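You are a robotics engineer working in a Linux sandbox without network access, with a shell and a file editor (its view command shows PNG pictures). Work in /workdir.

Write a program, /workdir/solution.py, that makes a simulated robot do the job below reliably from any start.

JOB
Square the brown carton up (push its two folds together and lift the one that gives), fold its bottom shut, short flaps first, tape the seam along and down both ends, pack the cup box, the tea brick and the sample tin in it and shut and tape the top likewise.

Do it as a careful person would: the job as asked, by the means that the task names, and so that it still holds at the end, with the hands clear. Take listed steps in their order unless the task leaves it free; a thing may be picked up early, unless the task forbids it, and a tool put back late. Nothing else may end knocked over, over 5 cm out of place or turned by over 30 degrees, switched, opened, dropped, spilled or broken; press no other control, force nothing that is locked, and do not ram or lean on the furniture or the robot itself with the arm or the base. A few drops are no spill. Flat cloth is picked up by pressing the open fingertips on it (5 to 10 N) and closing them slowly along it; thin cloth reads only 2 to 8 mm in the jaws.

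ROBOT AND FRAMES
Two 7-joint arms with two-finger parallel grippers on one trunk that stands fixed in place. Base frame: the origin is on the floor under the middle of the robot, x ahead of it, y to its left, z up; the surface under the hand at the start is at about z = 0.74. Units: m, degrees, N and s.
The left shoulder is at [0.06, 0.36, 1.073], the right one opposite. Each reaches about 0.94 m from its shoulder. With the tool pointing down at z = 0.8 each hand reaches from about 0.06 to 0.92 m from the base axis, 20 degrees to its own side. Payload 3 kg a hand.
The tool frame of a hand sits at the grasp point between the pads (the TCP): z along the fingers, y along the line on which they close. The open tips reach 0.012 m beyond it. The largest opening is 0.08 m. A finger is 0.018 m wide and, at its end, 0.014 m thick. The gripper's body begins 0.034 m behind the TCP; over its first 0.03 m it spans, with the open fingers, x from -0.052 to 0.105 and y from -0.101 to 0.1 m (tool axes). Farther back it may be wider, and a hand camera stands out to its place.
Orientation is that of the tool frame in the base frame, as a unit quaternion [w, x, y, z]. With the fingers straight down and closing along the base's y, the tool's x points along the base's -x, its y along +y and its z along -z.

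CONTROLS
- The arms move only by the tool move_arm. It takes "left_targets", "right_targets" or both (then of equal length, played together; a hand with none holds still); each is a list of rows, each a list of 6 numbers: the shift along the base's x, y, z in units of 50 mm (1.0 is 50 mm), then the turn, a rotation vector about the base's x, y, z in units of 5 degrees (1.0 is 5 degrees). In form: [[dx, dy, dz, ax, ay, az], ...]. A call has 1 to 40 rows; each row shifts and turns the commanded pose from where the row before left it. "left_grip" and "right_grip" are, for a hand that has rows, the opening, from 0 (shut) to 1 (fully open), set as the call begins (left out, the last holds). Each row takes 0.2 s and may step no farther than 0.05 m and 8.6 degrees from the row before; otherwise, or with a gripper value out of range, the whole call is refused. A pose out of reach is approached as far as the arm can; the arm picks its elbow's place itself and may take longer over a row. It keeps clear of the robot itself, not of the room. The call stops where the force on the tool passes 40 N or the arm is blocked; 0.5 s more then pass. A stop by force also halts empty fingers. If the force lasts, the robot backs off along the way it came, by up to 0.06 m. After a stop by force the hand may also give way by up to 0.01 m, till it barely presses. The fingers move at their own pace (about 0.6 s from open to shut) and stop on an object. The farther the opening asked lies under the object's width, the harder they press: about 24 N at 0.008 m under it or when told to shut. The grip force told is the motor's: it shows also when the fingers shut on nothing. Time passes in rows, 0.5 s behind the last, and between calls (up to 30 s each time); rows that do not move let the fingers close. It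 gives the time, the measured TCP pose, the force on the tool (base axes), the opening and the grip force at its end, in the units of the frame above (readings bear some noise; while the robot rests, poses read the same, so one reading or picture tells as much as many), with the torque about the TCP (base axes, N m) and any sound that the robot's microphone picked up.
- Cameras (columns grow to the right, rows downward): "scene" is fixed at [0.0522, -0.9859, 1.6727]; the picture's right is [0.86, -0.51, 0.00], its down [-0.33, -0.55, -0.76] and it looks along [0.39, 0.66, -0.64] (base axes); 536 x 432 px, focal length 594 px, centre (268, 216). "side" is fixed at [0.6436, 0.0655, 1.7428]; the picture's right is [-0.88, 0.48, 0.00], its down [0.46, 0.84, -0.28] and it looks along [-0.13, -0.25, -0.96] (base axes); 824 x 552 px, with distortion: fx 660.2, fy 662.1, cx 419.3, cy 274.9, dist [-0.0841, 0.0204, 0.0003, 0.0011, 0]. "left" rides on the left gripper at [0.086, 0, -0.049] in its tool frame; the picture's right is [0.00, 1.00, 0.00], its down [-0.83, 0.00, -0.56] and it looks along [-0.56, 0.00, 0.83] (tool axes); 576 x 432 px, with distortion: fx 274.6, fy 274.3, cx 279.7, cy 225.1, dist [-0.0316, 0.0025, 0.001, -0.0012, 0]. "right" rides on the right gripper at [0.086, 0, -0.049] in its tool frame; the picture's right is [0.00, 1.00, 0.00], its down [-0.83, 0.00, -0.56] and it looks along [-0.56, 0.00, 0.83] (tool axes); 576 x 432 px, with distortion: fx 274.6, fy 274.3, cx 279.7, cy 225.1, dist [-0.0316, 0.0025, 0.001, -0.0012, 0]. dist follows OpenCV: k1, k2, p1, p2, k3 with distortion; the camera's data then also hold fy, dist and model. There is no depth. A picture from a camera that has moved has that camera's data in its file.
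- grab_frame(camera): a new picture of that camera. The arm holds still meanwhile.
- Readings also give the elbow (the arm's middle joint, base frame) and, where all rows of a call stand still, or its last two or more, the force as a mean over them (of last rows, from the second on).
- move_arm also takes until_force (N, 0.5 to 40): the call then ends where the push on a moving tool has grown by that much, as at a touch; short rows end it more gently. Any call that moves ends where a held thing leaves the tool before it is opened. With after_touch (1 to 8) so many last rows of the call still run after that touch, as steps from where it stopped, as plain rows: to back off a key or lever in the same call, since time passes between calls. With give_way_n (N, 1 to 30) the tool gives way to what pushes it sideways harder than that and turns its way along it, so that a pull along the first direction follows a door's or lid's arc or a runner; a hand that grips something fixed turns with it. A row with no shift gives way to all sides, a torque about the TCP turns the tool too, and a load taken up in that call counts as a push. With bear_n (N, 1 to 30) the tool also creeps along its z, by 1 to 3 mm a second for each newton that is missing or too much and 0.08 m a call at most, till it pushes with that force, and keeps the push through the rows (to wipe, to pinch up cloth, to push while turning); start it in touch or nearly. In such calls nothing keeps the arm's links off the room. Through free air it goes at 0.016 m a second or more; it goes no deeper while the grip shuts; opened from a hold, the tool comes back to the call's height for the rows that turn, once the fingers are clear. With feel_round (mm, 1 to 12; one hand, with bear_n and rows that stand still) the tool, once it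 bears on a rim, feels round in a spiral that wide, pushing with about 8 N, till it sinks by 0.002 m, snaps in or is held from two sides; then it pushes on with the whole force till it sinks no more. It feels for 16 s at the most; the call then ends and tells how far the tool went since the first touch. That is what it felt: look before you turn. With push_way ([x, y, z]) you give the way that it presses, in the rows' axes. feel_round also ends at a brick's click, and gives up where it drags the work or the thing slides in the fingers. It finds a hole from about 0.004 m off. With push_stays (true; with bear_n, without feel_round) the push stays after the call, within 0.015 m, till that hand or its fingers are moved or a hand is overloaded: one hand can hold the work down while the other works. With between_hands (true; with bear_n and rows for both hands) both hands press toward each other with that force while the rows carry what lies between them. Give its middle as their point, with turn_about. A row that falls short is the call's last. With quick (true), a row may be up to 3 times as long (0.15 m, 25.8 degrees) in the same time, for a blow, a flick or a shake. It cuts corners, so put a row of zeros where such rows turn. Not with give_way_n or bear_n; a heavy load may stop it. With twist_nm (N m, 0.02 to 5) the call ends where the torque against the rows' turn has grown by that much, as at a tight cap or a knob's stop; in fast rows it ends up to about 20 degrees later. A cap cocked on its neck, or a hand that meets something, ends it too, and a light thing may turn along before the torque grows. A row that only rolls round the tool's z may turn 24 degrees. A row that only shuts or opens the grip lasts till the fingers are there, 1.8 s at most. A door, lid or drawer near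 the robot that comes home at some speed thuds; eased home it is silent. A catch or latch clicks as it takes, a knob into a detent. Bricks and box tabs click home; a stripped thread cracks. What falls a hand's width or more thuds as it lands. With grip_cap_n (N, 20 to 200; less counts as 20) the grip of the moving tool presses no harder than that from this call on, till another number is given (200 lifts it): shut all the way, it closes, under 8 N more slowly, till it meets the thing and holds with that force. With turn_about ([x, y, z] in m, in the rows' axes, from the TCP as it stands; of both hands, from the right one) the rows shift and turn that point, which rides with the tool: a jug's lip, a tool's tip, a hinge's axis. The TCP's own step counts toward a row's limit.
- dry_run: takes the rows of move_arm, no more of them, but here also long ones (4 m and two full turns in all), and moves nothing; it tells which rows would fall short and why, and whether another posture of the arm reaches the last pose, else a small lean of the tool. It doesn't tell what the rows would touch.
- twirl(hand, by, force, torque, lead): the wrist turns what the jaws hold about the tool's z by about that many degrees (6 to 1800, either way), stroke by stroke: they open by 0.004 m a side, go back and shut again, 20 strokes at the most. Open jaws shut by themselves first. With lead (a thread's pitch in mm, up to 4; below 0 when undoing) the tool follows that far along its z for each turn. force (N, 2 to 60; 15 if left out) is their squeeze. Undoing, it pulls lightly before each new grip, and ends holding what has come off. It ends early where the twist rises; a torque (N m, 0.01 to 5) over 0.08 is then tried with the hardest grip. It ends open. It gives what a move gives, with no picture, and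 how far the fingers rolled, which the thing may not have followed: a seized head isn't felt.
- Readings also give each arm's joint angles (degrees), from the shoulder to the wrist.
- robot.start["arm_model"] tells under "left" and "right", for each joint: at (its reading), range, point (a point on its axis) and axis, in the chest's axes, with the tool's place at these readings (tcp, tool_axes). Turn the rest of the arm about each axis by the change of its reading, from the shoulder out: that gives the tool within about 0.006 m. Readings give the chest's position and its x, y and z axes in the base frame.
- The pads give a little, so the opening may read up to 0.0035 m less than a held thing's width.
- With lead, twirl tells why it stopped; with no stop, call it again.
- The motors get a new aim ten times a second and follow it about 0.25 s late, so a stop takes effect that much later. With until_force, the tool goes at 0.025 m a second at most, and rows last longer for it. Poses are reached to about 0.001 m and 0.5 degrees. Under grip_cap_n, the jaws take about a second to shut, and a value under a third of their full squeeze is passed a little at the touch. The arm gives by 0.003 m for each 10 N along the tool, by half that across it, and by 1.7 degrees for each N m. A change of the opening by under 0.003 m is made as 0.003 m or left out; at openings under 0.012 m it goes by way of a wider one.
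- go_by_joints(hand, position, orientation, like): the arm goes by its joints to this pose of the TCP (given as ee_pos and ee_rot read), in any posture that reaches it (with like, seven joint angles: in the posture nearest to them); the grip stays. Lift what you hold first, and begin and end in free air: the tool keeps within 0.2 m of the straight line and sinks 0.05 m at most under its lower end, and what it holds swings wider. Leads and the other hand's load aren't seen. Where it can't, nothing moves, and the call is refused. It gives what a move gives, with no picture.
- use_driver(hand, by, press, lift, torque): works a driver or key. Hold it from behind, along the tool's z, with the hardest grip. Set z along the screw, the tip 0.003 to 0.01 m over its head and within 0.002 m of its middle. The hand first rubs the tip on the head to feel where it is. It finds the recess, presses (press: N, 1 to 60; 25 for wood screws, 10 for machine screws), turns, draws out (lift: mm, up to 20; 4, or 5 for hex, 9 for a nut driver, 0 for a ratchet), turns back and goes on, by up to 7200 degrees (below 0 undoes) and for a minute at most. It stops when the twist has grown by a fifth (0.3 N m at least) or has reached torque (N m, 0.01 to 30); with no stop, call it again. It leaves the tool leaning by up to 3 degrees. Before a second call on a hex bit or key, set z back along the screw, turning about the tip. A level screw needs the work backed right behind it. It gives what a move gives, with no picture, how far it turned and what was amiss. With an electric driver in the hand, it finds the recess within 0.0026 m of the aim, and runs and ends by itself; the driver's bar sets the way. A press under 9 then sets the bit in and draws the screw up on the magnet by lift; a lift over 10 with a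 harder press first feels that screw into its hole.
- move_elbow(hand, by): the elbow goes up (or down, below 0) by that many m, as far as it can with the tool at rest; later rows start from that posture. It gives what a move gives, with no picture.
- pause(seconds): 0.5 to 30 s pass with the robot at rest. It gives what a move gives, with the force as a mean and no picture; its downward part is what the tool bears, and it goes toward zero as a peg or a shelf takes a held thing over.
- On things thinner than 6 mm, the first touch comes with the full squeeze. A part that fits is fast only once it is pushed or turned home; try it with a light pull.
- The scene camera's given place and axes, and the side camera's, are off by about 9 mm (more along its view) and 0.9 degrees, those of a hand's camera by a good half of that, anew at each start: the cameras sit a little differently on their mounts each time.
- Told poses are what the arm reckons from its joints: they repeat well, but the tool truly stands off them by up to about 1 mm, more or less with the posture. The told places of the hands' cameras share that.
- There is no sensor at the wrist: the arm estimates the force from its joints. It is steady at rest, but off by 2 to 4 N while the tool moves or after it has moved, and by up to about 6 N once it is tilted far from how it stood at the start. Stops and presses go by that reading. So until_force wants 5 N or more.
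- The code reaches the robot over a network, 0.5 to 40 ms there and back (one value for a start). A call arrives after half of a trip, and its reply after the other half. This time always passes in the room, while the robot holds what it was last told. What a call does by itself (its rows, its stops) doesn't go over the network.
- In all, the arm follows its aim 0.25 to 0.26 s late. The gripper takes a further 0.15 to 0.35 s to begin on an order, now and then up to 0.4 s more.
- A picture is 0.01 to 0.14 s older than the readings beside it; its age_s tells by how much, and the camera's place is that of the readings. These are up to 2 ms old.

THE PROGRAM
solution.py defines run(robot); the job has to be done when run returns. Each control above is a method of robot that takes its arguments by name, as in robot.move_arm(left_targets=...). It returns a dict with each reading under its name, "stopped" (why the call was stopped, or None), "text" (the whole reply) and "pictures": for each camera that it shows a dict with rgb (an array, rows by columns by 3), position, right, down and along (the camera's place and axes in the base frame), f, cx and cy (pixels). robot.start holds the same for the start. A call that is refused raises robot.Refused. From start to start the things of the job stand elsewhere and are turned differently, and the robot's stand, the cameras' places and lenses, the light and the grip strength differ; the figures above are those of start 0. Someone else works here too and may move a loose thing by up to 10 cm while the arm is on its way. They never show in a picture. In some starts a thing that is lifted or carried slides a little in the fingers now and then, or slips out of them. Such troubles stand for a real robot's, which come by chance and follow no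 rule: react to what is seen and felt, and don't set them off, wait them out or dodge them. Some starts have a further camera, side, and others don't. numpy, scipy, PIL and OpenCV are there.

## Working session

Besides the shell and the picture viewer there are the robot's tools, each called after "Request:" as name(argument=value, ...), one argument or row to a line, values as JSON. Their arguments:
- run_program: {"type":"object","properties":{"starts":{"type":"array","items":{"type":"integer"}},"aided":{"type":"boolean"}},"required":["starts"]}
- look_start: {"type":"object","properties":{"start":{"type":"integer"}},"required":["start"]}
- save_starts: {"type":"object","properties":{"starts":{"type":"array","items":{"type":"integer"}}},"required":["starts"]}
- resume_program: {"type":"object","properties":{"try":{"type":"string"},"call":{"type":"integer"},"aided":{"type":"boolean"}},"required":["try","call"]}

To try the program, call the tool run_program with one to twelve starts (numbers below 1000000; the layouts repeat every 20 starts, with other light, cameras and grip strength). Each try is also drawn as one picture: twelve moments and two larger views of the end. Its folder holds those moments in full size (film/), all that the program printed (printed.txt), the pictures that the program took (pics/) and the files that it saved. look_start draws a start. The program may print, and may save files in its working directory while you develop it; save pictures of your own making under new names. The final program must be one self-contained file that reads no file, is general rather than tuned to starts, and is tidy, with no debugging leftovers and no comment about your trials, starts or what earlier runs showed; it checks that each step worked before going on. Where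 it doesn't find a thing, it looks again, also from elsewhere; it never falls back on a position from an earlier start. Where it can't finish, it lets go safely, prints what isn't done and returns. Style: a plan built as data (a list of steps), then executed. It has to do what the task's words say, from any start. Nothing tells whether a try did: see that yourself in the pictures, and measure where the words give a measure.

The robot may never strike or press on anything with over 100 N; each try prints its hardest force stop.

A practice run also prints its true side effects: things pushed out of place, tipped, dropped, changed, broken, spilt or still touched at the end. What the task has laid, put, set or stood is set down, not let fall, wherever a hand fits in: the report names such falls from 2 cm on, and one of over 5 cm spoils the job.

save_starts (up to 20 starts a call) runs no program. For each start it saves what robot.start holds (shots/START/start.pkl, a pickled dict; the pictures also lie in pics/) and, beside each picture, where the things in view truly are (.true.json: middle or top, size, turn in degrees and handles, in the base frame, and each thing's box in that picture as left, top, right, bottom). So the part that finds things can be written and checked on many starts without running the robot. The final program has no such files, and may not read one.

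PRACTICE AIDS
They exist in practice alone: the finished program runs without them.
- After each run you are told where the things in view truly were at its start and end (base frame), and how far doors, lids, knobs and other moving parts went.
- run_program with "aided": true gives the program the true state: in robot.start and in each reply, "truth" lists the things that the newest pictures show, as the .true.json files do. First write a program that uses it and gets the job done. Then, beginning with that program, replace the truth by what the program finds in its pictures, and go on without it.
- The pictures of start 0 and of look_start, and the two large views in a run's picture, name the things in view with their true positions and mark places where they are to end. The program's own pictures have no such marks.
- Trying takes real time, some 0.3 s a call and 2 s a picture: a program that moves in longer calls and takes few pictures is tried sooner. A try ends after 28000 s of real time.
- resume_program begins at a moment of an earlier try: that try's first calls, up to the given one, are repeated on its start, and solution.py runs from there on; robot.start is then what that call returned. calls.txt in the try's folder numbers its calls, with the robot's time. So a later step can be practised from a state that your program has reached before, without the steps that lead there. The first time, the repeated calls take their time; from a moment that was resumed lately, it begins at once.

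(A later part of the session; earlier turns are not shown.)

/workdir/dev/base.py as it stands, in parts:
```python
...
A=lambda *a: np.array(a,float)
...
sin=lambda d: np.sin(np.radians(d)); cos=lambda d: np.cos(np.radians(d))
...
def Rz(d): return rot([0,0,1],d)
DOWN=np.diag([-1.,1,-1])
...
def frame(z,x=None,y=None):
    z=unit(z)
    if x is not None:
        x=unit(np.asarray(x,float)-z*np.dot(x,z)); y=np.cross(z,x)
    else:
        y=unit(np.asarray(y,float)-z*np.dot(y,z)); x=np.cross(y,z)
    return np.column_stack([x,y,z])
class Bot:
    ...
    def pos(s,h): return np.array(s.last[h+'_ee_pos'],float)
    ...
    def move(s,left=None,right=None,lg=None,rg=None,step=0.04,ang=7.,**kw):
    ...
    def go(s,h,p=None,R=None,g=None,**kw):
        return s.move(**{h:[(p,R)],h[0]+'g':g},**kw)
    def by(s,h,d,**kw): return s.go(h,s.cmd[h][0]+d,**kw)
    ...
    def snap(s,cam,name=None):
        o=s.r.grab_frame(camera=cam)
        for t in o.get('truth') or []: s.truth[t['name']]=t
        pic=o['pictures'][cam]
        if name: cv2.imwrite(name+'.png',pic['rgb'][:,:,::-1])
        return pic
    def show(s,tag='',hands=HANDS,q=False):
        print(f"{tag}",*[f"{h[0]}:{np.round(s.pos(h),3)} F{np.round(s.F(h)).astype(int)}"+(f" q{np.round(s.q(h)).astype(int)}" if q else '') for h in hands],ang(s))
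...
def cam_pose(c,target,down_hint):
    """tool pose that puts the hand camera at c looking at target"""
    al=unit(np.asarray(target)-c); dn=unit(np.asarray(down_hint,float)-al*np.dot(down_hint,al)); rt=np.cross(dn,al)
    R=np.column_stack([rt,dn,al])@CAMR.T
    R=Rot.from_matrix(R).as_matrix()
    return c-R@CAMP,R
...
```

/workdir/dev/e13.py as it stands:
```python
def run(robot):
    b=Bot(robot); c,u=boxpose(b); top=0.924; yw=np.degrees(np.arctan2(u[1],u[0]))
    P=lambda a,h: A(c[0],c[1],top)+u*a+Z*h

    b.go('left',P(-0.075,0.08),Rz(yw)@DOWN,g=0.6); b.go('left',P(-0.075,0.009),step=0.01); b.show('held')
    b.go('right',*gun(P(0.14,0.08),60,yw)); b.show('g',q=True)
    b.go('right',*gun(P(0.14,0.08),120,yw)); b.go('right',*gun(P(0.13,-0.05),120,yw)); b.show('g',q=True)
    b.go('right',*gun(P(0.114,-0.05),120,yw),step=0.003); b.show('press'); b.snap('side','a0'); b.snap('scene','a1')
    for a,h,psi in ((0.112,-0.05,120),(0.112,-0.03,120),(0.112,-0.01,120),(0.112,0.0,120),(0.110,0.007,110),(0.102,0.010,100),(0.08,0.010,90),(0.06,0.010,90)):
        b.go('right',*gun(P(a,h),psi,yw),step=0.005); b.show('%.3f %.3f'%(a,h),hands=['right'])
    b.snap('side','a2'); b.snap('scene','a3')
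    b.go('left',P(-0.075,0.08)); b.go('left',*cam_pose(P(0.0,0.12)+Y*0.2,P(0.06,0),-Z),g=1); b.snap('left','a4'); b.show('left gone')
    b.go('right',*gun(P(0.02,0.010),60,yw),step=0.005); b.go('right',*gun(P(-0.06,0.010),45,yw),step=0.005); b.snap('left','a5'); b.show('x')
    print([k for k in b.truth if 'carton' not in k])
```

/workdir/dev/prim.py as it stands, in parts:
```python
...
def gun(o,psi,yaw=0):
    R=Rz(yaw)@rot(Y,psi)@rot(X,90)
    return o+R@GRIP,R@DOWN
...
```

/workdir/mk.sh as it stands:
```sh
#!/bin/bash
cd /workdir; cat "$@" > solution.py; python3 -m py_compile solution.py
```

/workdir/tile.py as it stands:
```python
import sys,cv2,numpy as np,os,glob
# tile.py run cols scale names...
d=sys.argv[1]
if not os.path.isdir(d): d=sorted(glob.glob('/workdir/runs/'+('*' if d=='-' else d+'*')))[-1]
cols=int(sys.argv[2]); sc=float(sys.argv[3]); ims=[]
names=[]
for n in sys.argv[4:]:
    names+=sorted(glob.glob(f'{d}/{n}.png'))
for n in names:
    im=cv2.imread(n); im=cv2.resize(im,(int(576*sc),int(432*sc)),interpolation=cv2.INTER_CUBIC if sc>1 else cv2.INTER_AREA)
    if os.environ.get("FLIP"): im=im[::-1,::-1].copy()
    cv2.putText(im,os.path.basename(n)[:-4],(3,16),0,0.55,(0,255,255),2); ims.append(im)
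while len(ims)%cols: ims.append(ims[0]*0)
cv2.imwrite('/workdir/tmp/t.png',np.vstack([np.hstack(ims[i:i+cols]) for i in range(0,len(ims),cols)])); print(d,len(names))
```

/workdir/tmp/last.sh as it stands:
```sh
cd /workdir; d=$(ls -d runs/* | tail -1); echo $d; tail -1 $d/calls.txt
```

View /workdir/tmp/t.png

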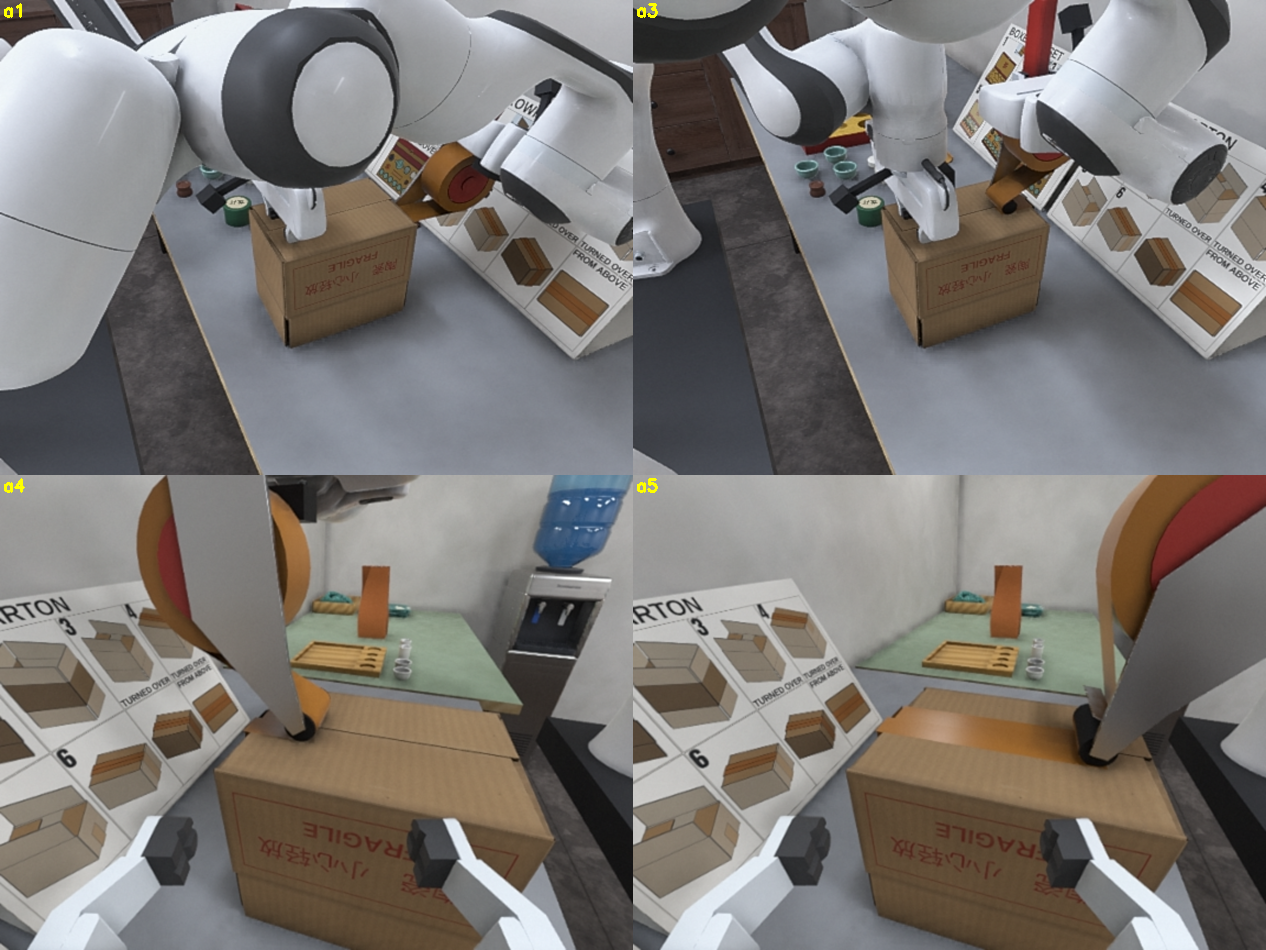

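```bash
cd /workdir; bash tmp/last.sh; cat > dev/e15.py <<'E'
def run(robot):
    b=Bot(robot); c=A(0.5015,-0.003,0); yw=1.1; u=A(cos(yw),sin(yw),0); top=0.924
    P=lambda a,h: A(c[0],c[1],top)+u*a+Z*h
    b.cmd['right']=gun(P(-0.06,0.010),45,yw)
    b.go('left',b.pos('left')+A(0,0.05,0.1))
    b.go('left',*cam_pose(P(0.22,0.10)+Y*0.12,P(0.1,-0.02),-Z),g=1); b.snap('left','a0'); b.show('look',q=True)
    b.go('left',P(0.08,0.1)+Y*0.1,frame(-Z,x=Y)); b.go('left',P(0.07,0.1),frame(-Z-Y*0.6,x=Y),g=0.3); b.go('left',P(0.07,0.009),step=0.01); b.show('held')
    for a,h,psi in ((-0.08,0.010,35),(-0.10,0.010,25),(-0.107,0.008,25),(-0.112,0.001,25),(-0.112,-0.02,25),(-0.112,-0.05,25)):
        b.go('right',*gun(P(a,h),psi,yw),step=0.005); b.show('%.3f %.3f'%(a,h),hands=['right'])
    b.snap('scene','a1')
    for psi in (35,45,55,65):
        o=b.go('right',*gun(P(-0.113,-0.05),psi,yw),step=0.005,ang=2); b.show('psi %d'%psi,hands=['right']); print([l for l in o['text'].split('\n') if 'sound' in l or 'heard' in l])
        b.snap('scene','b%d'%psi)
    b.go('right',*gun(P(-0.14,-0.05),60,yw),step=0.005); b.show('away'); b.snap('scene','c0')
    b.go('right',*gun(P(-0.14,0.05),60,yw),step=0.01); b.show('away'); b.snap('scene','c1')
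    print(o['text'][-600:])
E
./mk.sh dev/base.py dev/prim.py dev/e15.py
```

```text
runs/025_start15
139 206.0 s grab_frame
```

Request:
resume_program(
  try="025_start15",
  call=139,
  aided=true,
)

```text
start 15: the program ran to its end; ended at 239 s after 25 calls; force stops 0; side effects: tape gun is still touched; carton back is still touched; carton back bottom is still touched; picture: runs/026_start15/film.png
truly, at the start (base frame, m): brown carton middle [0.5, 0.002, 0.742], turned -93.0 degrees; cup box middle [0.567, 0.316, 0.762], turned -6.0 degrees; brown carton inside top [0.451, 0.004, 0.813], turned -93.0 degrees; tea brick middle [0.655, 0.188, 0.753], turned 141.0 degrees; sample tin middle [0.442, 0.283, 0.762], turned 162.0 degrees; small caddy middle [0.523, 0.415, 0.765], turned 90.0 degrees; clay lid rest middle [0.37, 0.425, 0.753], turned 90.0 degrees; celadon cup middle [0.445, 0.47, 0.755], turned 90.0 degrees; celadon strainer middle [0.605, 0.445, 0.752], turned 90.0 degrees; brown carton back bottom flap middle [0.401, -0.133, 0.751], turned to 0.0 degrees (shut 90.0, open 0.0); caddy stopper middle [0.523, 0.49, 0.751], turned 90.0 degrees; brown carton front bottom flap middle [0.409, 0.007, 0.742], turned to 0.0 degrees (shut 90.0, open 0.0); brown carton left bottom flap middle [0.415, 0.037, 0.748], turned to 0.0 degrees (shut 90.0, open 0.0); brown carton back wall middle [0.492, -0.138, 0.751], turned to 178.0 degrees (shut 90.0, open 0.0); brown carton right bottom flap middle [0.403, -0.163, 0.744], turned to -0.0 degrees (shut 90.0, open 0.0); brown carton left wall middle [0.502, 0.032, 0.748], turned to 2.0 degrees (shut 90.0, open 0.0)
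truly, at the end (base frame, m): brown carton middle [0.466, -0.098, 0.866], turned 0.0 degrees; cup box middle [0.567, 0.316, 0.762], turned -6.0 degrees; brown carton inside top [0.466, -0.027, 0.916], turned 0.0 degrees; tea brick middle [0.655, 0.188, 0.753], turned 141.0 degrees; brown carton right bottom flap middle [0.535, -0.025, 0.918], turned to 90.9 degrees (shut 90.0, open 0.0); red tape gun middle [0.334, -0.009, 1.124], turned 4.0 degrees; brown carton right wall middle [0.571, -0.027, 0.866], turned to 87.3 degrees (shut 90.0, open 0.0); brown carton back bottom flap middle [0.472, 0.01, 0.922], turned to 90.3 degrees (shut 90.0, open 0.0); brown carton front bottom flap middle [0.466, -0.063, 0.922], turned to 90.3 degrees (shut 90.0, open 0.0); brown carton back wall middle [0.472, 0.045, 0.866], turned to 92.7 degrees (shut 90.0, open 0.0); brown carton right top flap middle [0.571, -0.027, 0.779], turned to -0.0 degrees (shut 90.0, open 0.0); brown carton left bottom flap middle [0.403, -0.028, 0.918], turned to 90.5 degrees (shut 90.0, open 0.0); brown carton back top flap middle [0.472, 0.047, 0.775], turned to -3.2 degrees (shut 90.0, open 0.0); brown carton front top flap middle [0.466, -0.097, 0.775], turned to 2.2 degrees (shut 90.0, open 0.0); brown carton left wall middle [0.367, -0.026, 0.866], turned to 87.3 degrees (shut 90.0, open 0.0); brown carton left top flap middle [0.367, -0.026, 0.779], turned to -0.0 degrees (shut 90.0, open 0.0)
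truly, parts that move: brown carton back bottom flap turns from 90 (shut) to 0 (open) degrees: 0 at the start, 0 to 90.4 on the way, 90.3 at the end; brown carton front bottom flap turns from 90 (shut) to 0 (open) degrees: 0 at the start, 0 to 90.4 on the way, 90.3 at the end; brown carton left bottom flap turns from 90 (shut) to 0 (open) degrees: 0 at the start, 0 to 90.6 on the way, 90.5 at the end; brown carton back wall turns from 90 (shut) to 0 (open) degrees: 178 at the start, 92.6 to 178 on the way, 92.7 at the end; brown carton right bottom flap turns from 90 (shut) to 0 (open) degrees: -0 at the start, -0 to 90.9 on the way, 90.9 at the end; brown carton left wall turns from 90 (shut) to 0 (open) degrees: 2 at the start, 2 to 87.4 on the way, 87.3 at the end; brown carton right wall turns from 90 (shut) to 0 (open) degrees: 87.4 at the start, 87.2 to 87.4 on the way, 87.3 at the end; brown carton back top flap turns from 90 (shut) to 0 (open) degrees: -0.6 at the start, -3.4 to 0.3 on the way, -3.2 at the end
009  1.091] F[1 2 4] bbf=90.2 btf=-3.1 fbf=90.3 ftf=2.1 lbf=90.5 rbf=90.9 rw=87.2 | c[0.467, -0.097, 0.866] y0.0 t90
-0.080 0.010 r:[ 0.288 -0.01   1.07 ] F[2 2 4] bbf=90.2 btf=-3.2 fbf=90.3 ftf=2.2 lbf=90.5 rbf=90.9 rw=87.2 | c[0.466, -0.098, 0.866] y0.0 t90
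-0.100 0.010 r:[ 0.247 -0.011  1.044] F[3 1 5] bbf=90.2 btf=-3.2 fbf=90.3 ftf=2.2 lbf=90.5 rbf=90.9 rw=87.2 | c[0.466, -0.098, 0.866] y0.0 t90
-0.107 0.008 r:[ 0.241 -0.011  1.043] F[2 0 6] bbf=90.2 btf=-3.2 fbf=90.3 ftf=2.3 lbf=90.5 rbf=90.9 rw=87.2 | c[0.466, -0.098, 0.866] y0.0 t90
-0.112 0.001 r:[ 0.236 -0.011  1.036] F[0 0 6] bbf=90.2 btf=-3.3 fbf=90.3 ftf=2.3 lbf=90.5 rbf=90.9 rw=87.3 | c[0.466, -0.098, 0.866] y0.0 t90
-0.112 -0.020 r:[ 0.236 -0.011  1.016] F[1 2 8] bbf=90.3 btf=-3.3 fbf=90.3 ftf=2.4 lbf=90.5 rbf=90.9 rw=87.3 | c[0.466, -0.098, 0.866] y0.0 t90
-0.112 -0.050 r:[ 0.235 -0.01   0.986] F[-1  2  9] bbf=90.3 btf=-3.3 fbf=90.3 ftf=2.4 lbf=90.5 rbf=90.9 rw=87.3 | c[0.466, -0.098, 0.866] y0.0 t90
psi 35 r:[ 0.256 -0.01   1.011] F[-1  0  8] bbf=90.3 btf=-3.3 fbf=90.3 ftf=2.3 lbf=90.5 rbf=90.9 rw=87.3 | c[0.466, -0.098, 0.866] y0.0 t90
[]
psi 45 r:[ 0.281 -0.009  1.033] F[-2  2 10] bbf=90.4 btf=-3.3 fbf=90.3 ftf=2.3 lbf=90.5 rbf=90.9 rw=87.3 | c[0.466, -0.098, 0.866] y0.0 t90
[]
psi 55 r:[ 0.309 -0.008  1.05 ] F[-2  0 12] bbf=90.4 btf=-3.3 fbf=90.3 ftf=2.3 lbf=90.5 rbf=90.9 rw=87.3 | c[0.466, -0.098, 0.866] y0.0 t90
[]
psi 65 r:[ 0.342 -0.007  1.063] F[-2  1 16] bbf=90.4 btf=-3.3 fbf=90.3 ftf=2.4 lbf=90.5 rbf=90.9 rw=87.3 | c[0.466, -0.098, 0.866] y0.0 t90
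[]
away l:[ 0.572 -0.001  0.935] F[ 1  2 10] r:[ 0.298 -0.009  1.055] F[2 1 8] bbf=90.4 btf=-3.4 fbf=90.3 ftf=2.4 lbf=90.5 rbf=90.9 rw=87.3 | c[0.466, -0.098, 0.866] y0.0 t90
away l:[ 0.571 -0.002  0.935] F[ 0  3 11] r:[ 0.298 -0.01   1.153] F[ 1  0 -2] bbf=90.3 btf=-3.2 fbf=90.3 ftf=2.2 lbf=90.5 rbf=90.9 rw=87.3 | c[0.466, -0.098, 0.866] y0.0 t90
34
left_grip_force: 0.1
left_joint angles: [13.5, 52.2, 3.4, 80.1, 65.6, 108.8, 40.6]
left_elbow: [0.3509, 0.285, 1.2021]
right_ee_pos: [0.3416, -0.0071, 1.063]
right_ee_rot: [-0.364, 0.354, 0.61, 0.608]
right_wrist_force: [-2.4, 0.7, 16.3]
right_torque: [0.09, -2.29, 0.27]
right_grip_width: 0.0343
right_grip_force: 32.7
right_joint angles: [76.9, -23.4, -44.8, 159.8, 110.8, 58.7, -2.6]
right_elbow: [0.1, -0.4429, 1.3859]
right joints allow a turn about the tool's z of: [120.0, -210.0]
chest position: [-0.0004, 0.0, 1.0731]
chest axes: [[1.0, 0.0, 0.0003], [0.0, 1.0, 0.0], [-0.0003, 0.0, 1.0]]
```

```bash
cd /workdir; head -5 runs/026_start15/printed.txt; python3 tile.py - 2 1.0 a0 a1 b65 c1
```

```text
look l:[0.685 0.088 0.94 ] F[-2  2  1] q[  4  83   5  27  70 124  65] r:[ 0.334 -0.009  1.091] F[2 2 3] q[ 47 -24 -14 162 114  64 -11] bbf=90.2 fbf=90.4 lbf=90.5 rbf=90.9 rw=87.2 | c[0.5, -0.075, 0.866] y1.0 t90
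  OFF left 0.133 149 [  4.  84.   6.  25.  69. 125.  66.]
  OFF left 0.162 154 [  4.  84.   6.  24.  68. 126.  62.]
held l:[ 0.572 -0.001  0.936] F[ 2  4 10] r:[ 0.334 -0.009  1.091] F[1 2 4] bbf=90.2 btf=-3.1 fbf=90.3 ftf=2.1 lbf=90.5 rbf=90.9 rw=87.2 | c[0.467, -0.097, 0.866] y0.0 t90
-0.080 0.010 r:[ 0.288 -0.01   1.07 ] F[2 2 4] bbf=90.2 btf=-3.2 fbf=90.3 ftf=2.2 lbf=90.5 rbf=90.9 rw=87.2 | c[0.466, -0.098, 0.866] y0.0 t90
/workdir/runs/026_start15 4
```

View /workdir/tmp/t.png

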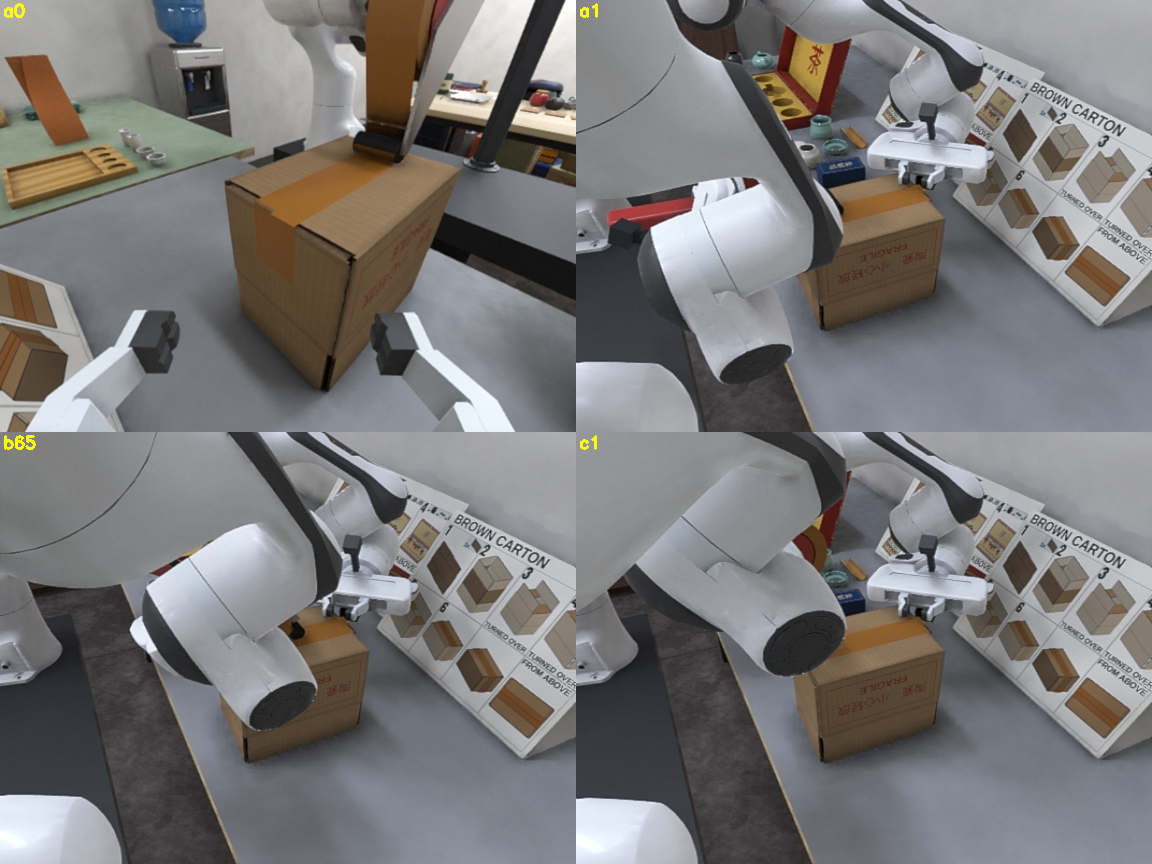

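```bash
cd /workdir
python3 - <<'E'
s=open('/workdir/dev/e15.py').read()
s=s.replace("""    b.go('left',*cam_pose(P(0.22,0.10)+Y*0.12,P(0.1,-0.02),-Z),g=1); b.snap('left','a0'); b.show('look',q=True)
    b.go('left',P(0.08,0.1)+Y*0.1,frame(-Z,x=Y)); b.go('left',P(0.07,0.1),frame(-Z-Y*0.6,x=Y),g=0.3); b.go('left',P(0.07,0.009),step=0.01); b.show('held')""",
"""    b.go('left',P(0.08,0.1)+Y*0.1,DOWN); b.go('left',P(0.08,0.1)+Y*0.1,frame(-Z,x=Y)); b.go('left',P(0.07,0.1),frame(-Z-Y*0.6,x=Y),g=0.3); b.go('left',P(0.07,0.009),step=0.01); b.snap('side'); b.show('held')""")
s=s.replace("print(o['text'][-600:])","b.go('right',*gun(P(-0.14,0.15)-Y*0.1,60,yw)); b.go('left',P(0.07,0.1)); b.go('left',P(-0.1,0.15)+Y*0.15,frame(-Z,x=Y)); b.go('left',*cam_pose(P(-0.22,0.10)+Y*0.12,P(-0.1,-0.02),-Z),g=1); b.snap('left','d0')")
s=s.replace("print([l for l in o['text'].split('\\n') if 'sound' in l or 'heard' in l])","print(b.last['right_grip_width'],[(k,o[k]) for k in o if k not in robot.start])")
open('/workdir/dev/e15.py','w').write(s)
E
./mk.sh dev/base.py dev/prim.py dev/e15.py
```

```text
(no output)
```

Request:
resume_program(
  try="025_start15",
  call=139,
  aided=true,
)

```text
start 15: the program ran to its end; ended at 252 s after 30 calls; force stops 0; side effects: tape gun is still touched; picture: runs/027_start15/film.png
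truly, at the start (base frame, m): brown carton middle [0.5, 0.002, 0.742], turned -93.0 degrees; cup box middle [0.567, 0.316, 0.762], turned -6.0 degrees; brown carton inside top [0.451, 0.004, 0.813], turned -93.0 degrees; tea brick middle [0.655, 0.188, 0.753], turned 141.0 degrees; sample tin middle [0.442, 0.283, 0.762], turned 162.0 degrees; small caddy middle [0.523, 0.415, 0.765], turned 90.0 degrees; clay lid rest middle [0.37, 0.425, 0.753], turned 90.0 degrees; celadon cup middle [0.445, 0.47, 0.755], turned 90.0 degrees; celadon strainer middle [0.605, 0.445, 0.752], turned 90.0 degrees; brown carton back bottom flap middle [0.401, -0.133, 0.751], turned to 0.0 degrees (shut 90.0, open 0.0); caddy stopper middle [0.523, 0.49, 0.751], turned 90.0 degrees; brown carton front bottom flap middle [0.409, 0.007, 0.742], turned to 0.0 degrees (shut 90.0, open 0.0); brown carton left bottom flap middle [0.415, 0.037, 0.748], turned to 0.0 degrees (shut 90.0, open 0.0); brown carton back wall middle [0.492, -0.138, 0.751], turned to 178.0 degrees (shut 90.0, open 0.0); brown carton right bottom flap middle [0.403, -0.163, 0.744], turned to -0.0 degrees (shut 90.0, open 0.0); brown carton left wall middle [0.502, 0.032, 0.748], turned to 2.0 degrees (shut 90.0, open 0.0)
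truly, at the end (base frame, m): brown carton middle [0.5, -0.074, 0.866], turned 1.0 degrees; cup box middle [0.567, 0.316, 0.762], turned -6.0 degrees; brown carton inside top [0.499, -0.002, 0.916], turned 1.0 degrees; tea brick middle [0.655, 0.188, 0.753], turned 141.0 degrees; sample tin middle [0.442, 0.283, 0.762], turned 162.0 degrees; red tape gun middle [0.336, -0.11, 1.221], turned 0.0 degrees; brown carton left wall middle [0.4, -0.004, 0.866], turned to 87.3 degrees (shut 90.0, open 0.0); brown carton left bottom flap middle [0.436, -0.005, 0.918], turned to 90.5 degrees (shut 90.0, open 0.0); brown carton back bottom flap middle [0.505, 0.034, 0.922], turned to 90.1 degrees (shut 90.0, open 0.0); brown carton back wall middle [0.504, 0.07, 0.866], turned to 92.7 degrees (shut 90.0, open 0.0); brown carton left top flap middle [0.4, -0.004, 0.779], turned to -0.0 degrees (shut 90.0, open 0.0); brown carton front bottom flap middle [0.5, -0.038, 0.922], turned to 90.4 degrees (shut 90.0, open 0.0); brown carton back top flap middle [0.504, 0.069, 0.775], turned to 1.0 degrees (shut 90.0, open 0.0); brown carton right bottom flap middle [0.568, 0.001, 0.918], turned to 90.9 degrees (shut 90.0, open 0.0); brown carton front top flap middle [0.5, -0.073, 0.775], turned to 0.1 degrees (shut 90.0, open 0.0); brown carton right wall middle [0.604, 0.0, 0.866], turned to 87.3 degrees (shut 90.0, open 0.0)
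truly, parts that move: brown carton back bottom flap turns from 90 (shut) to 0 (open) degrees: 0 at the start, 0 to 90.2 on the way, 90.1 at the end; brown carton front bottom flap turns from 90 (shut) to 0 (open) degrees: 0 at the start, 0 to 90.4 on the way, 90.4 at the end; brown carton left bottom flap turns from 90 (shut) to 0 (open) degrees: 0 at the start, 0 to 90.5 on the way, 90.5 at the end; brown carton back wall turns from 90 (shut) to 0 (open) degrees: 178 at the start, 92.7 to 178 on the way, 92.7 at the end; brown carton right bottom flap turns from 90 (shut) to 0 (open) degrees: -0 at the start, -0 to 90.9 on the way, 90.9 at the end; brown carton left wall turns from 90 (shut) to 0 (open) degrees: 2 at the start, 2 to 87.3 on the way, 87.3 at the end; brown carton right wall turns from 90 (shut) to 0 (open) degrees: 87.2 at the start, 87.2 to 87.3 on the way, 87.3 at the end; brown carton back top flap turns from 90 (shut) to 0 (open) degrees: 0.3 at the start, 0.3 to 1.1 on the way, 1 at the end
held l:[ 0.57  -0.002  0.938] F[-4  0 11] r:[ 0.334 -0.009  1.091] F[1 1 2] bbf=90.2 fbf=90.3 lbf=90.5 rbf=90.9 rw=87.2 | c[0.5, -0.075, 0.866] y1.0 t90
-0.080 0.010 r:[ 0.288 -0.01   1.07 ] F[2 0 6] bbf=90.2 fbf=90.4 lbf=90.5 rbf=90.9 rw=87.2 | c[0.5, -0.075, 0.866] y1.0 t90
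-0.100 0.010 r:[ 0.248 -0.011  1.044] F[2 1 5] bbf=90.2 fbf=90.4 lbf=90.5 rbf=90.9 rw=87.2 | c[0.5, -0.075, 0.866] y1.0 t90
-0.107 0.008 r:[ 0.24  -0.011  1.043] F[-1  2  7] bbf=90.2 fbf=90.4 lbf=90.5 rbf=90.9 rw=87.2 | c[0.5, -0.075, 0.866] y1.0 t90
-0.112 0.001 r:[ 0.235 -0.012  1.033] F[-2  2  0] bbf=90.2 fbf=90.4 lbf=90.5 rbf=90.9 rw=87.2 | c[0.501, -0.075, 0.866] y1.0 t90
-0.112 -0.020 r:[ 0.235 -0.011  1.013] F[-2  0  0] bbf=90.2 fbf=90.4 lbf=90.5 rbf=90.9 rw=87.2 | c[0.501, -0.075, 0.866] y1.0 t90
-0.112 -0.050 r:[ 0.235 -0.012  0.984] F[-1  1 -2] bbf=90.2 fbf=90.4 lbf=90.5 rbf=90.9 rw=87.2 | c[0.502, -0.075, 0.866] y1.0 t90
psi 35 r:[ 0.256 -0.01   1.009] F[ 1  0 -3] bbf=90.1 fbf=90.4 lbf=90.5 rbf=90.9 rw=87.2 | c[0.501, -0.075, 0.866] y1.0 t90
0.0218 [("right joints allow a turn about the tool's z of", [250.0, -170.0]), ('heard', 'snap, rip')]
psi 45 r:[ 0.281 -0.01   1.03 ] F[-3  1 -3] bbf=90.1 fbf=90.4 lbf=90.5 rbf=90.9 rw=87.2 | c[0.502, -0.075, 0.866] y1.0 t90
0.0218 [("right joints allow a turn about the tool's z of", [240.0, -180.0])]
psi 55 r:[ 0.308 -0.008  1.046] F[-4  1 -2] bbf=90.1 fbf=90.4 lbf=90.5 rbf=90.9 rw=87.2 | c[0.502, -0.075, 0.866] y2.0 t90
0.0222 [("right joints allow a turn about the tool's z of", [220.0, -200.0]), ('heard', 'snap')]
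psi 65 r:[ 0.338 -0.007  1.061] F[-10   0   9] bbf=90.1 btf=1.1 fbf=90.4 lbf=90.5 rbf=90.9 rw=87.3 | c[0.502, -0.074, 0.866] y2.0 t90
0.0226 [("right joints allow a turn about the tool's z of", [120.0, -210.0])]
away l:[ 0.572 -0.002  0.938] F[ 0 -1 10] r:[ 0.299 -0.009  1.053] F[ 2  1 -2] bbf=90.1 btf=1 fbf=90.4 lbf=90.5 rbf=90.9 rw=87.3 | c[0.502, -0.074, 0.866] y2.0 t90
away l:[ 0.572 -0.002  0.938] F[ 2 -2  9] r:[ 0.299 -0.01   1.153] F[ 0  1 -1] bbf=90.1 fbf=90.4 lbf=90.5 rbf=90.9 rw=87.3 | c[0.502, -0.075, 0.866] y2.0 t90
  OFF left 0.017 14 [  -6.  -46.   85.  174. -148.   47.   42.]
```

```bash
cd /workdir; python3 tile.py - 2 1.0 d0 c1
```

```text
/workdir/runs/027_start15 2
```

View /workdir/tmp/t.png

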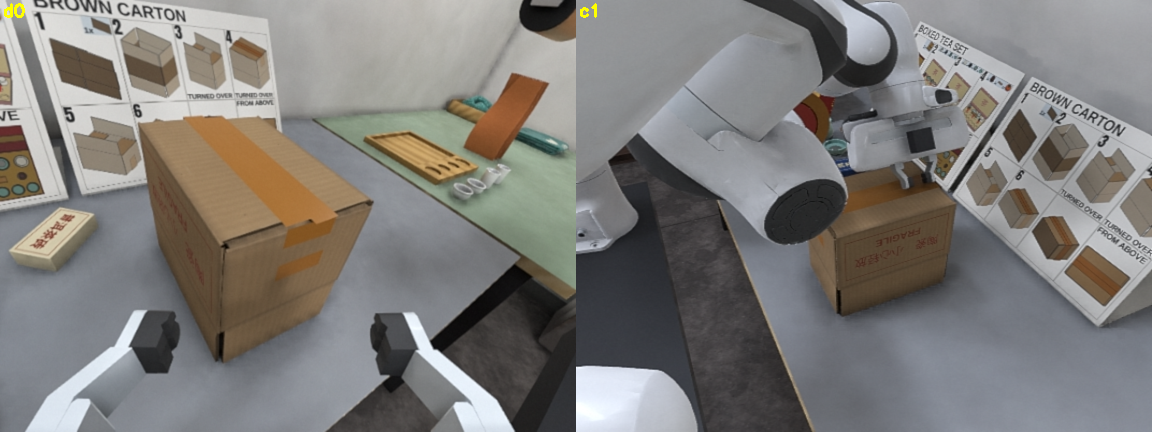

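```bash
cd /workdir
cat > dev/e16.py <<'E'
def run(robot):
    b=Bot(robot)
    c=b.truth['brown carton']; C=A(*c['centre']); yw=c['yaw']; u=A(cos(yw),sin(yw),0); C[2]=T
    b.go('right',A(0.5,-0.3,1.0),DOWN); b.snap('side'); b.snap('right')
    R=frame(-Z,x=u); p=C+u*0.1
    b.go('right',p+Z*0.06,R,g=1); b.go('right',p+Z*0.028); b.go('right',p+Z*0.01,until_force=6,step=0.002); b.show('touch',hands=['right'])
    b.by('right',-Z*0.002); b.show('press',hands=['right'])
    b.by('right',A(-0.03,-0.03,0),step=0.01); b.show('drag',hands=['right'])
    b.go('right',None,Rz(15)@R,ang=3); b.show('twist15',hands=['right'])
    b.go('right',None,R,ang=3); b.show('back',hands=['right'])
    b.by('right',-Z*0.004); b.show('press',hands=['right'])
    b.go('right',None,Rz(15)@R,ang=3); b.show('twist15',hands=['right'])
    b.go('right',None,R,ang=3); b.show('back',hands=['right'])
    b.by('right',Z*0.05)
    c=b.truth['brown carton']; C=A(*c['centre']); yw=c['yaw']; u=A(cos(yw),sin(yw),0); C[2]=T
    pl=C-u*0.07; pr=C+u*0.2; RL=frame(-Z,x=-u); RR=frame(-Z,x=u)
    b.go('right',pr+Z*0.06,RR); b.go('left',pl+Z*0.2,RL,g=1); b.move(left=[(pl+Z*0.028,RL)],right=[(pr+Z*0.028,RR)])
    b.go('left',pl,until_force=6,step=0.002); b.go('right',pr,until_force=6,step=0.002); b.show('touch')
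    pl=b.cmd['left'][0]-Z*0.002; pr=b.cmd['right'][0]-Z*0.002; m=(pl+pr)/2
    for a0,a1 in((0,0),(0,20),(20,-15)):
        b.move(left=[(m+Rz(a)@(pl-m),Rz(a)@RL) for a in np.linspace(a0,a1,8)],right=[(m+Rz(a)@(pr-m),Rz(a)@RR) for a in np.linspace(a0,a1,8)]); b.show('two %d'%a1)
    b.move(left=[(b.pos('left')+Z*0.05,None)],right=[(b.pos('right')+Z*0.05,None)]); b.show('up')
E
./mk.sh dev/base.py dev/e16.py
```

```text
(no output)
```

Request:
run_program(
  starts=[15],
  aided=true,
)

```text
start 15: the program ran to its end; ended at 34 s after 23 calls; force stops 0; side effects: none; picture: runs/028_start15/film.png
truly, at the start (base frame, m): brown carton middle [0.5, 0.002, 0.742], turned -93.0 degrees; cup box middle [0.567, 0.316, 0.762], turned -6.0 degrees; brown carton inside top [0.451, 0.004, 0.813], turned -93.0 degrees; tea brick middle [0.655, 0.188, 0.753], turned 141.0 degrees; sample tin middle [0.442, 0.283, 0.762], turned 162.0 degrees; small caddy middle [0.523, 0.415, 0.765], turned 90.0 degrees; clay lid rest middle [0.37, 0.425, 0.753], turned 90.0 degrees; celadon cup middle [0.445, 0.47, 0.755], turned 90.0 degrees; celadon strainer middle [0.605, 0.445, 0.752], turned 90.0 degrees; brown carton back bottom flap middle [0.401, -0.133, 0.751], turned to 0.0 degrees (shut 90.0, open 0.0); caddy stopper middle [0.523, 0.49, 0.751], turned 90.0 degrees; brown carton front bottom flap middle [0.409, 0.007, 0.742], turned to 0.0 degrees (shut 90.0, open 0.0); brown carton left bottom flap middle [0.415, 0.037, 0.748], turned to 0.0 degrees (shut 90.0, open 0.0); brown carton back wall middle [0.492, -0.138, 0.751], turned to 178.0 degrees (shut 90.0, open 0.0); brown carton right bottom flap middle [0.403, -0.163, 0.744], turned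 to -0.0 degrees (shut 90.0, open 0.0); brown carton left wall middle [0.502, 0.032, 0.748], turned to 2.0 degrees (shut 90.0, open 0.0)
truly, at the end (base frame, m): brown carton middle [0.493, -0.028, 0.742], turned -108.0 degrees; cup box middle [0.567, 0.316, 0.762], turned -6.0 degrees; brown carton inside top [0.445, -0.013, 0.813], turned -108.0 degrees; tea brick middle [0.655, 0.188, 0.753], turned 141.0 degrees; sample tin middle [0.442, 0.283, 0.762], turned 162.0 degrees; brown carton left wall middle [0.502, 0.0, 0.748], turned to 2.0 degrees (shut 90.0, open 0.0); brown carton right wall middle [0.44, -0.19, 0.744], turned to 2.0 degrees (shut 90.0, open 0.0); brown carton back wall middle [0.449, -0.161, 0.751], turned to 178.0 degrees (shut 90.0, open 0.0); brown carton right top flap middle [0.523, -0.217, 0.744], turned to 0.0 degrees (shut 90.0, open 0.0); brown carton left bottom flap middle [0.419, 0.027, 0.748], turned to 0.0 degrees (shut 90.0, open 0.0); brown carton left top flap middle [0.585, -0.027, 0.748], turned to 0.0 degrees (shut 90.0, open 0.0); brown carton right bottom flap middle [0.357, -0.163, 0.744], turned to 0.0 degrees (shut 90.0, open 0.0); brown carton back top flap middle [0.536, -0.19, 0.751], turned to 0.0 degrees (shut 90.0, open 0.0); brown carton back bottom flap middle [0.363, -0.133, 0.751], turned to 0.0 degrees (shut 90.0, open 0.0); brown carton front bottom flap middle [0.406, 0.0, 0.742], turned to 0.1 degrees (shut 90.0, open 0.0); brown carton front top flap middle [0.579, -0.056, 0.742], turned to 0.1 degrees (shut 90.0, open 0.0)
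truly, parts that move: brown carton back bottom flap turns from 90 (shut) to 0 (open) degrees: 0 at the start, 0 to 0 on the way, 0 at the end; brown carton front bottom flap turns from 90 (shut) to 0 (open) degrees: 0 at the start, 0 to 0.1 on the way, 0.1 at the end; brown carton left bottom flap turns from 90 (shut) to 0 (open) degrees: 0 at the start, 0 to 0 on the way, 0 at the end; brown carton back wall turns from 90 (shut) to 0 (open) degrees: 178 at the start, 178 to 178 on the way, 178 at the end; brown carton right bottom flap turns from 90 (shut) to 0 (open) degrees: -0 at the start, -0 to -0 on the way, 0 at the end; brown carton left wall turns from 90 (shut) to 0 (open) degrees: 2 at the start, 2 to 2 on the way, 2 at the end; brown carton right wall turns from 90 (shut) to 0 (open) degrees: 2 at the start, 2 to 2 on the way, 2 at the end; brown carton right top flap turns from 90 (shut) to 0 (open) degrees: -0 at the start, -0 to -0 on the way, 0 at the end
touch r:[ 0.495 -0.098  0.765] F[ 0 -2  1] rw=2 | c[0.5, 0.002, 0.742] y-93.0 t0
press r:[ 0.495 -0.098  0.764] F[-1 -3  6] rw=2 | c[0.5, 0.002, 0.742] y-93.0 t0
drag r:[ 0.465 -0.128  0.765] F[2 2 4] rw=2 | c[0.475, -0.025, 0.742] y-93.0 t0
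twist15 r:[ 0.465 -0.128  0.765] F[1 1 5] rw=2 | c[0.448, -0.026, 0.742] y-78.0 t0
back r:[ 0.465 -0.129  0.765] F[ 0 -1  7] rw=2 | c[0.474, -0.026, 0.742] y-93.0 t0
press r:[ 0.465 -0.129  0.764] F[-3 -1 17] rw=2 | c[0.474, -0.026, 0.742] y-93.0 t0
twist15 r:[ 0.466 -0.127  0.764] F[ 0  1 14] rw=2 | c[0.45, -0.025, 0.743] y-79.0 t1
back r:[ 0.466 -0.128  0.764] F[ 0 -3 15] rw=2 | c[0.475, -0.025, 0.742] y-93.0 t0
touch l:[0.478 0.044 0.762] F[-1  0  0] r:[ 0.464 -0.225  0.764] F[-2  0  1] rw=2 | c[0.475, -0.025, 0.742] y-93.0 t0
two 0 l:[0.478 0.044 0.761] F[-1  1  3] r:[ 0.465 -0.225  0.764] F[-3  0  6] rw=2 | c[0.475, -0.025, 0.742] y-93.0 t0
two 20 l:[0.432 0.038 0.761] F[-1 -1  2] r:[ 0.511 -0.218  0.764] F[-1  0  4] rw=2 | c[0.452, -0.028, 0.742] y-73.0 t0
two -15 l:[0.514 0.038 0.762] F[-1  0  2] r:[ 0.432 -0.218  0.764] F[ 3 -1  6] rw=2 | c[0.493, -0.028, 0.742] y-108.0 t0
up l:[0.514 0.038 0.811] F[-1 -1 -1] r:[ 0.432 -0.219  0.814] F[-1  1 -1] rw=2 | c[0.493, -0.028, 0.742] y-108.0 t0
```

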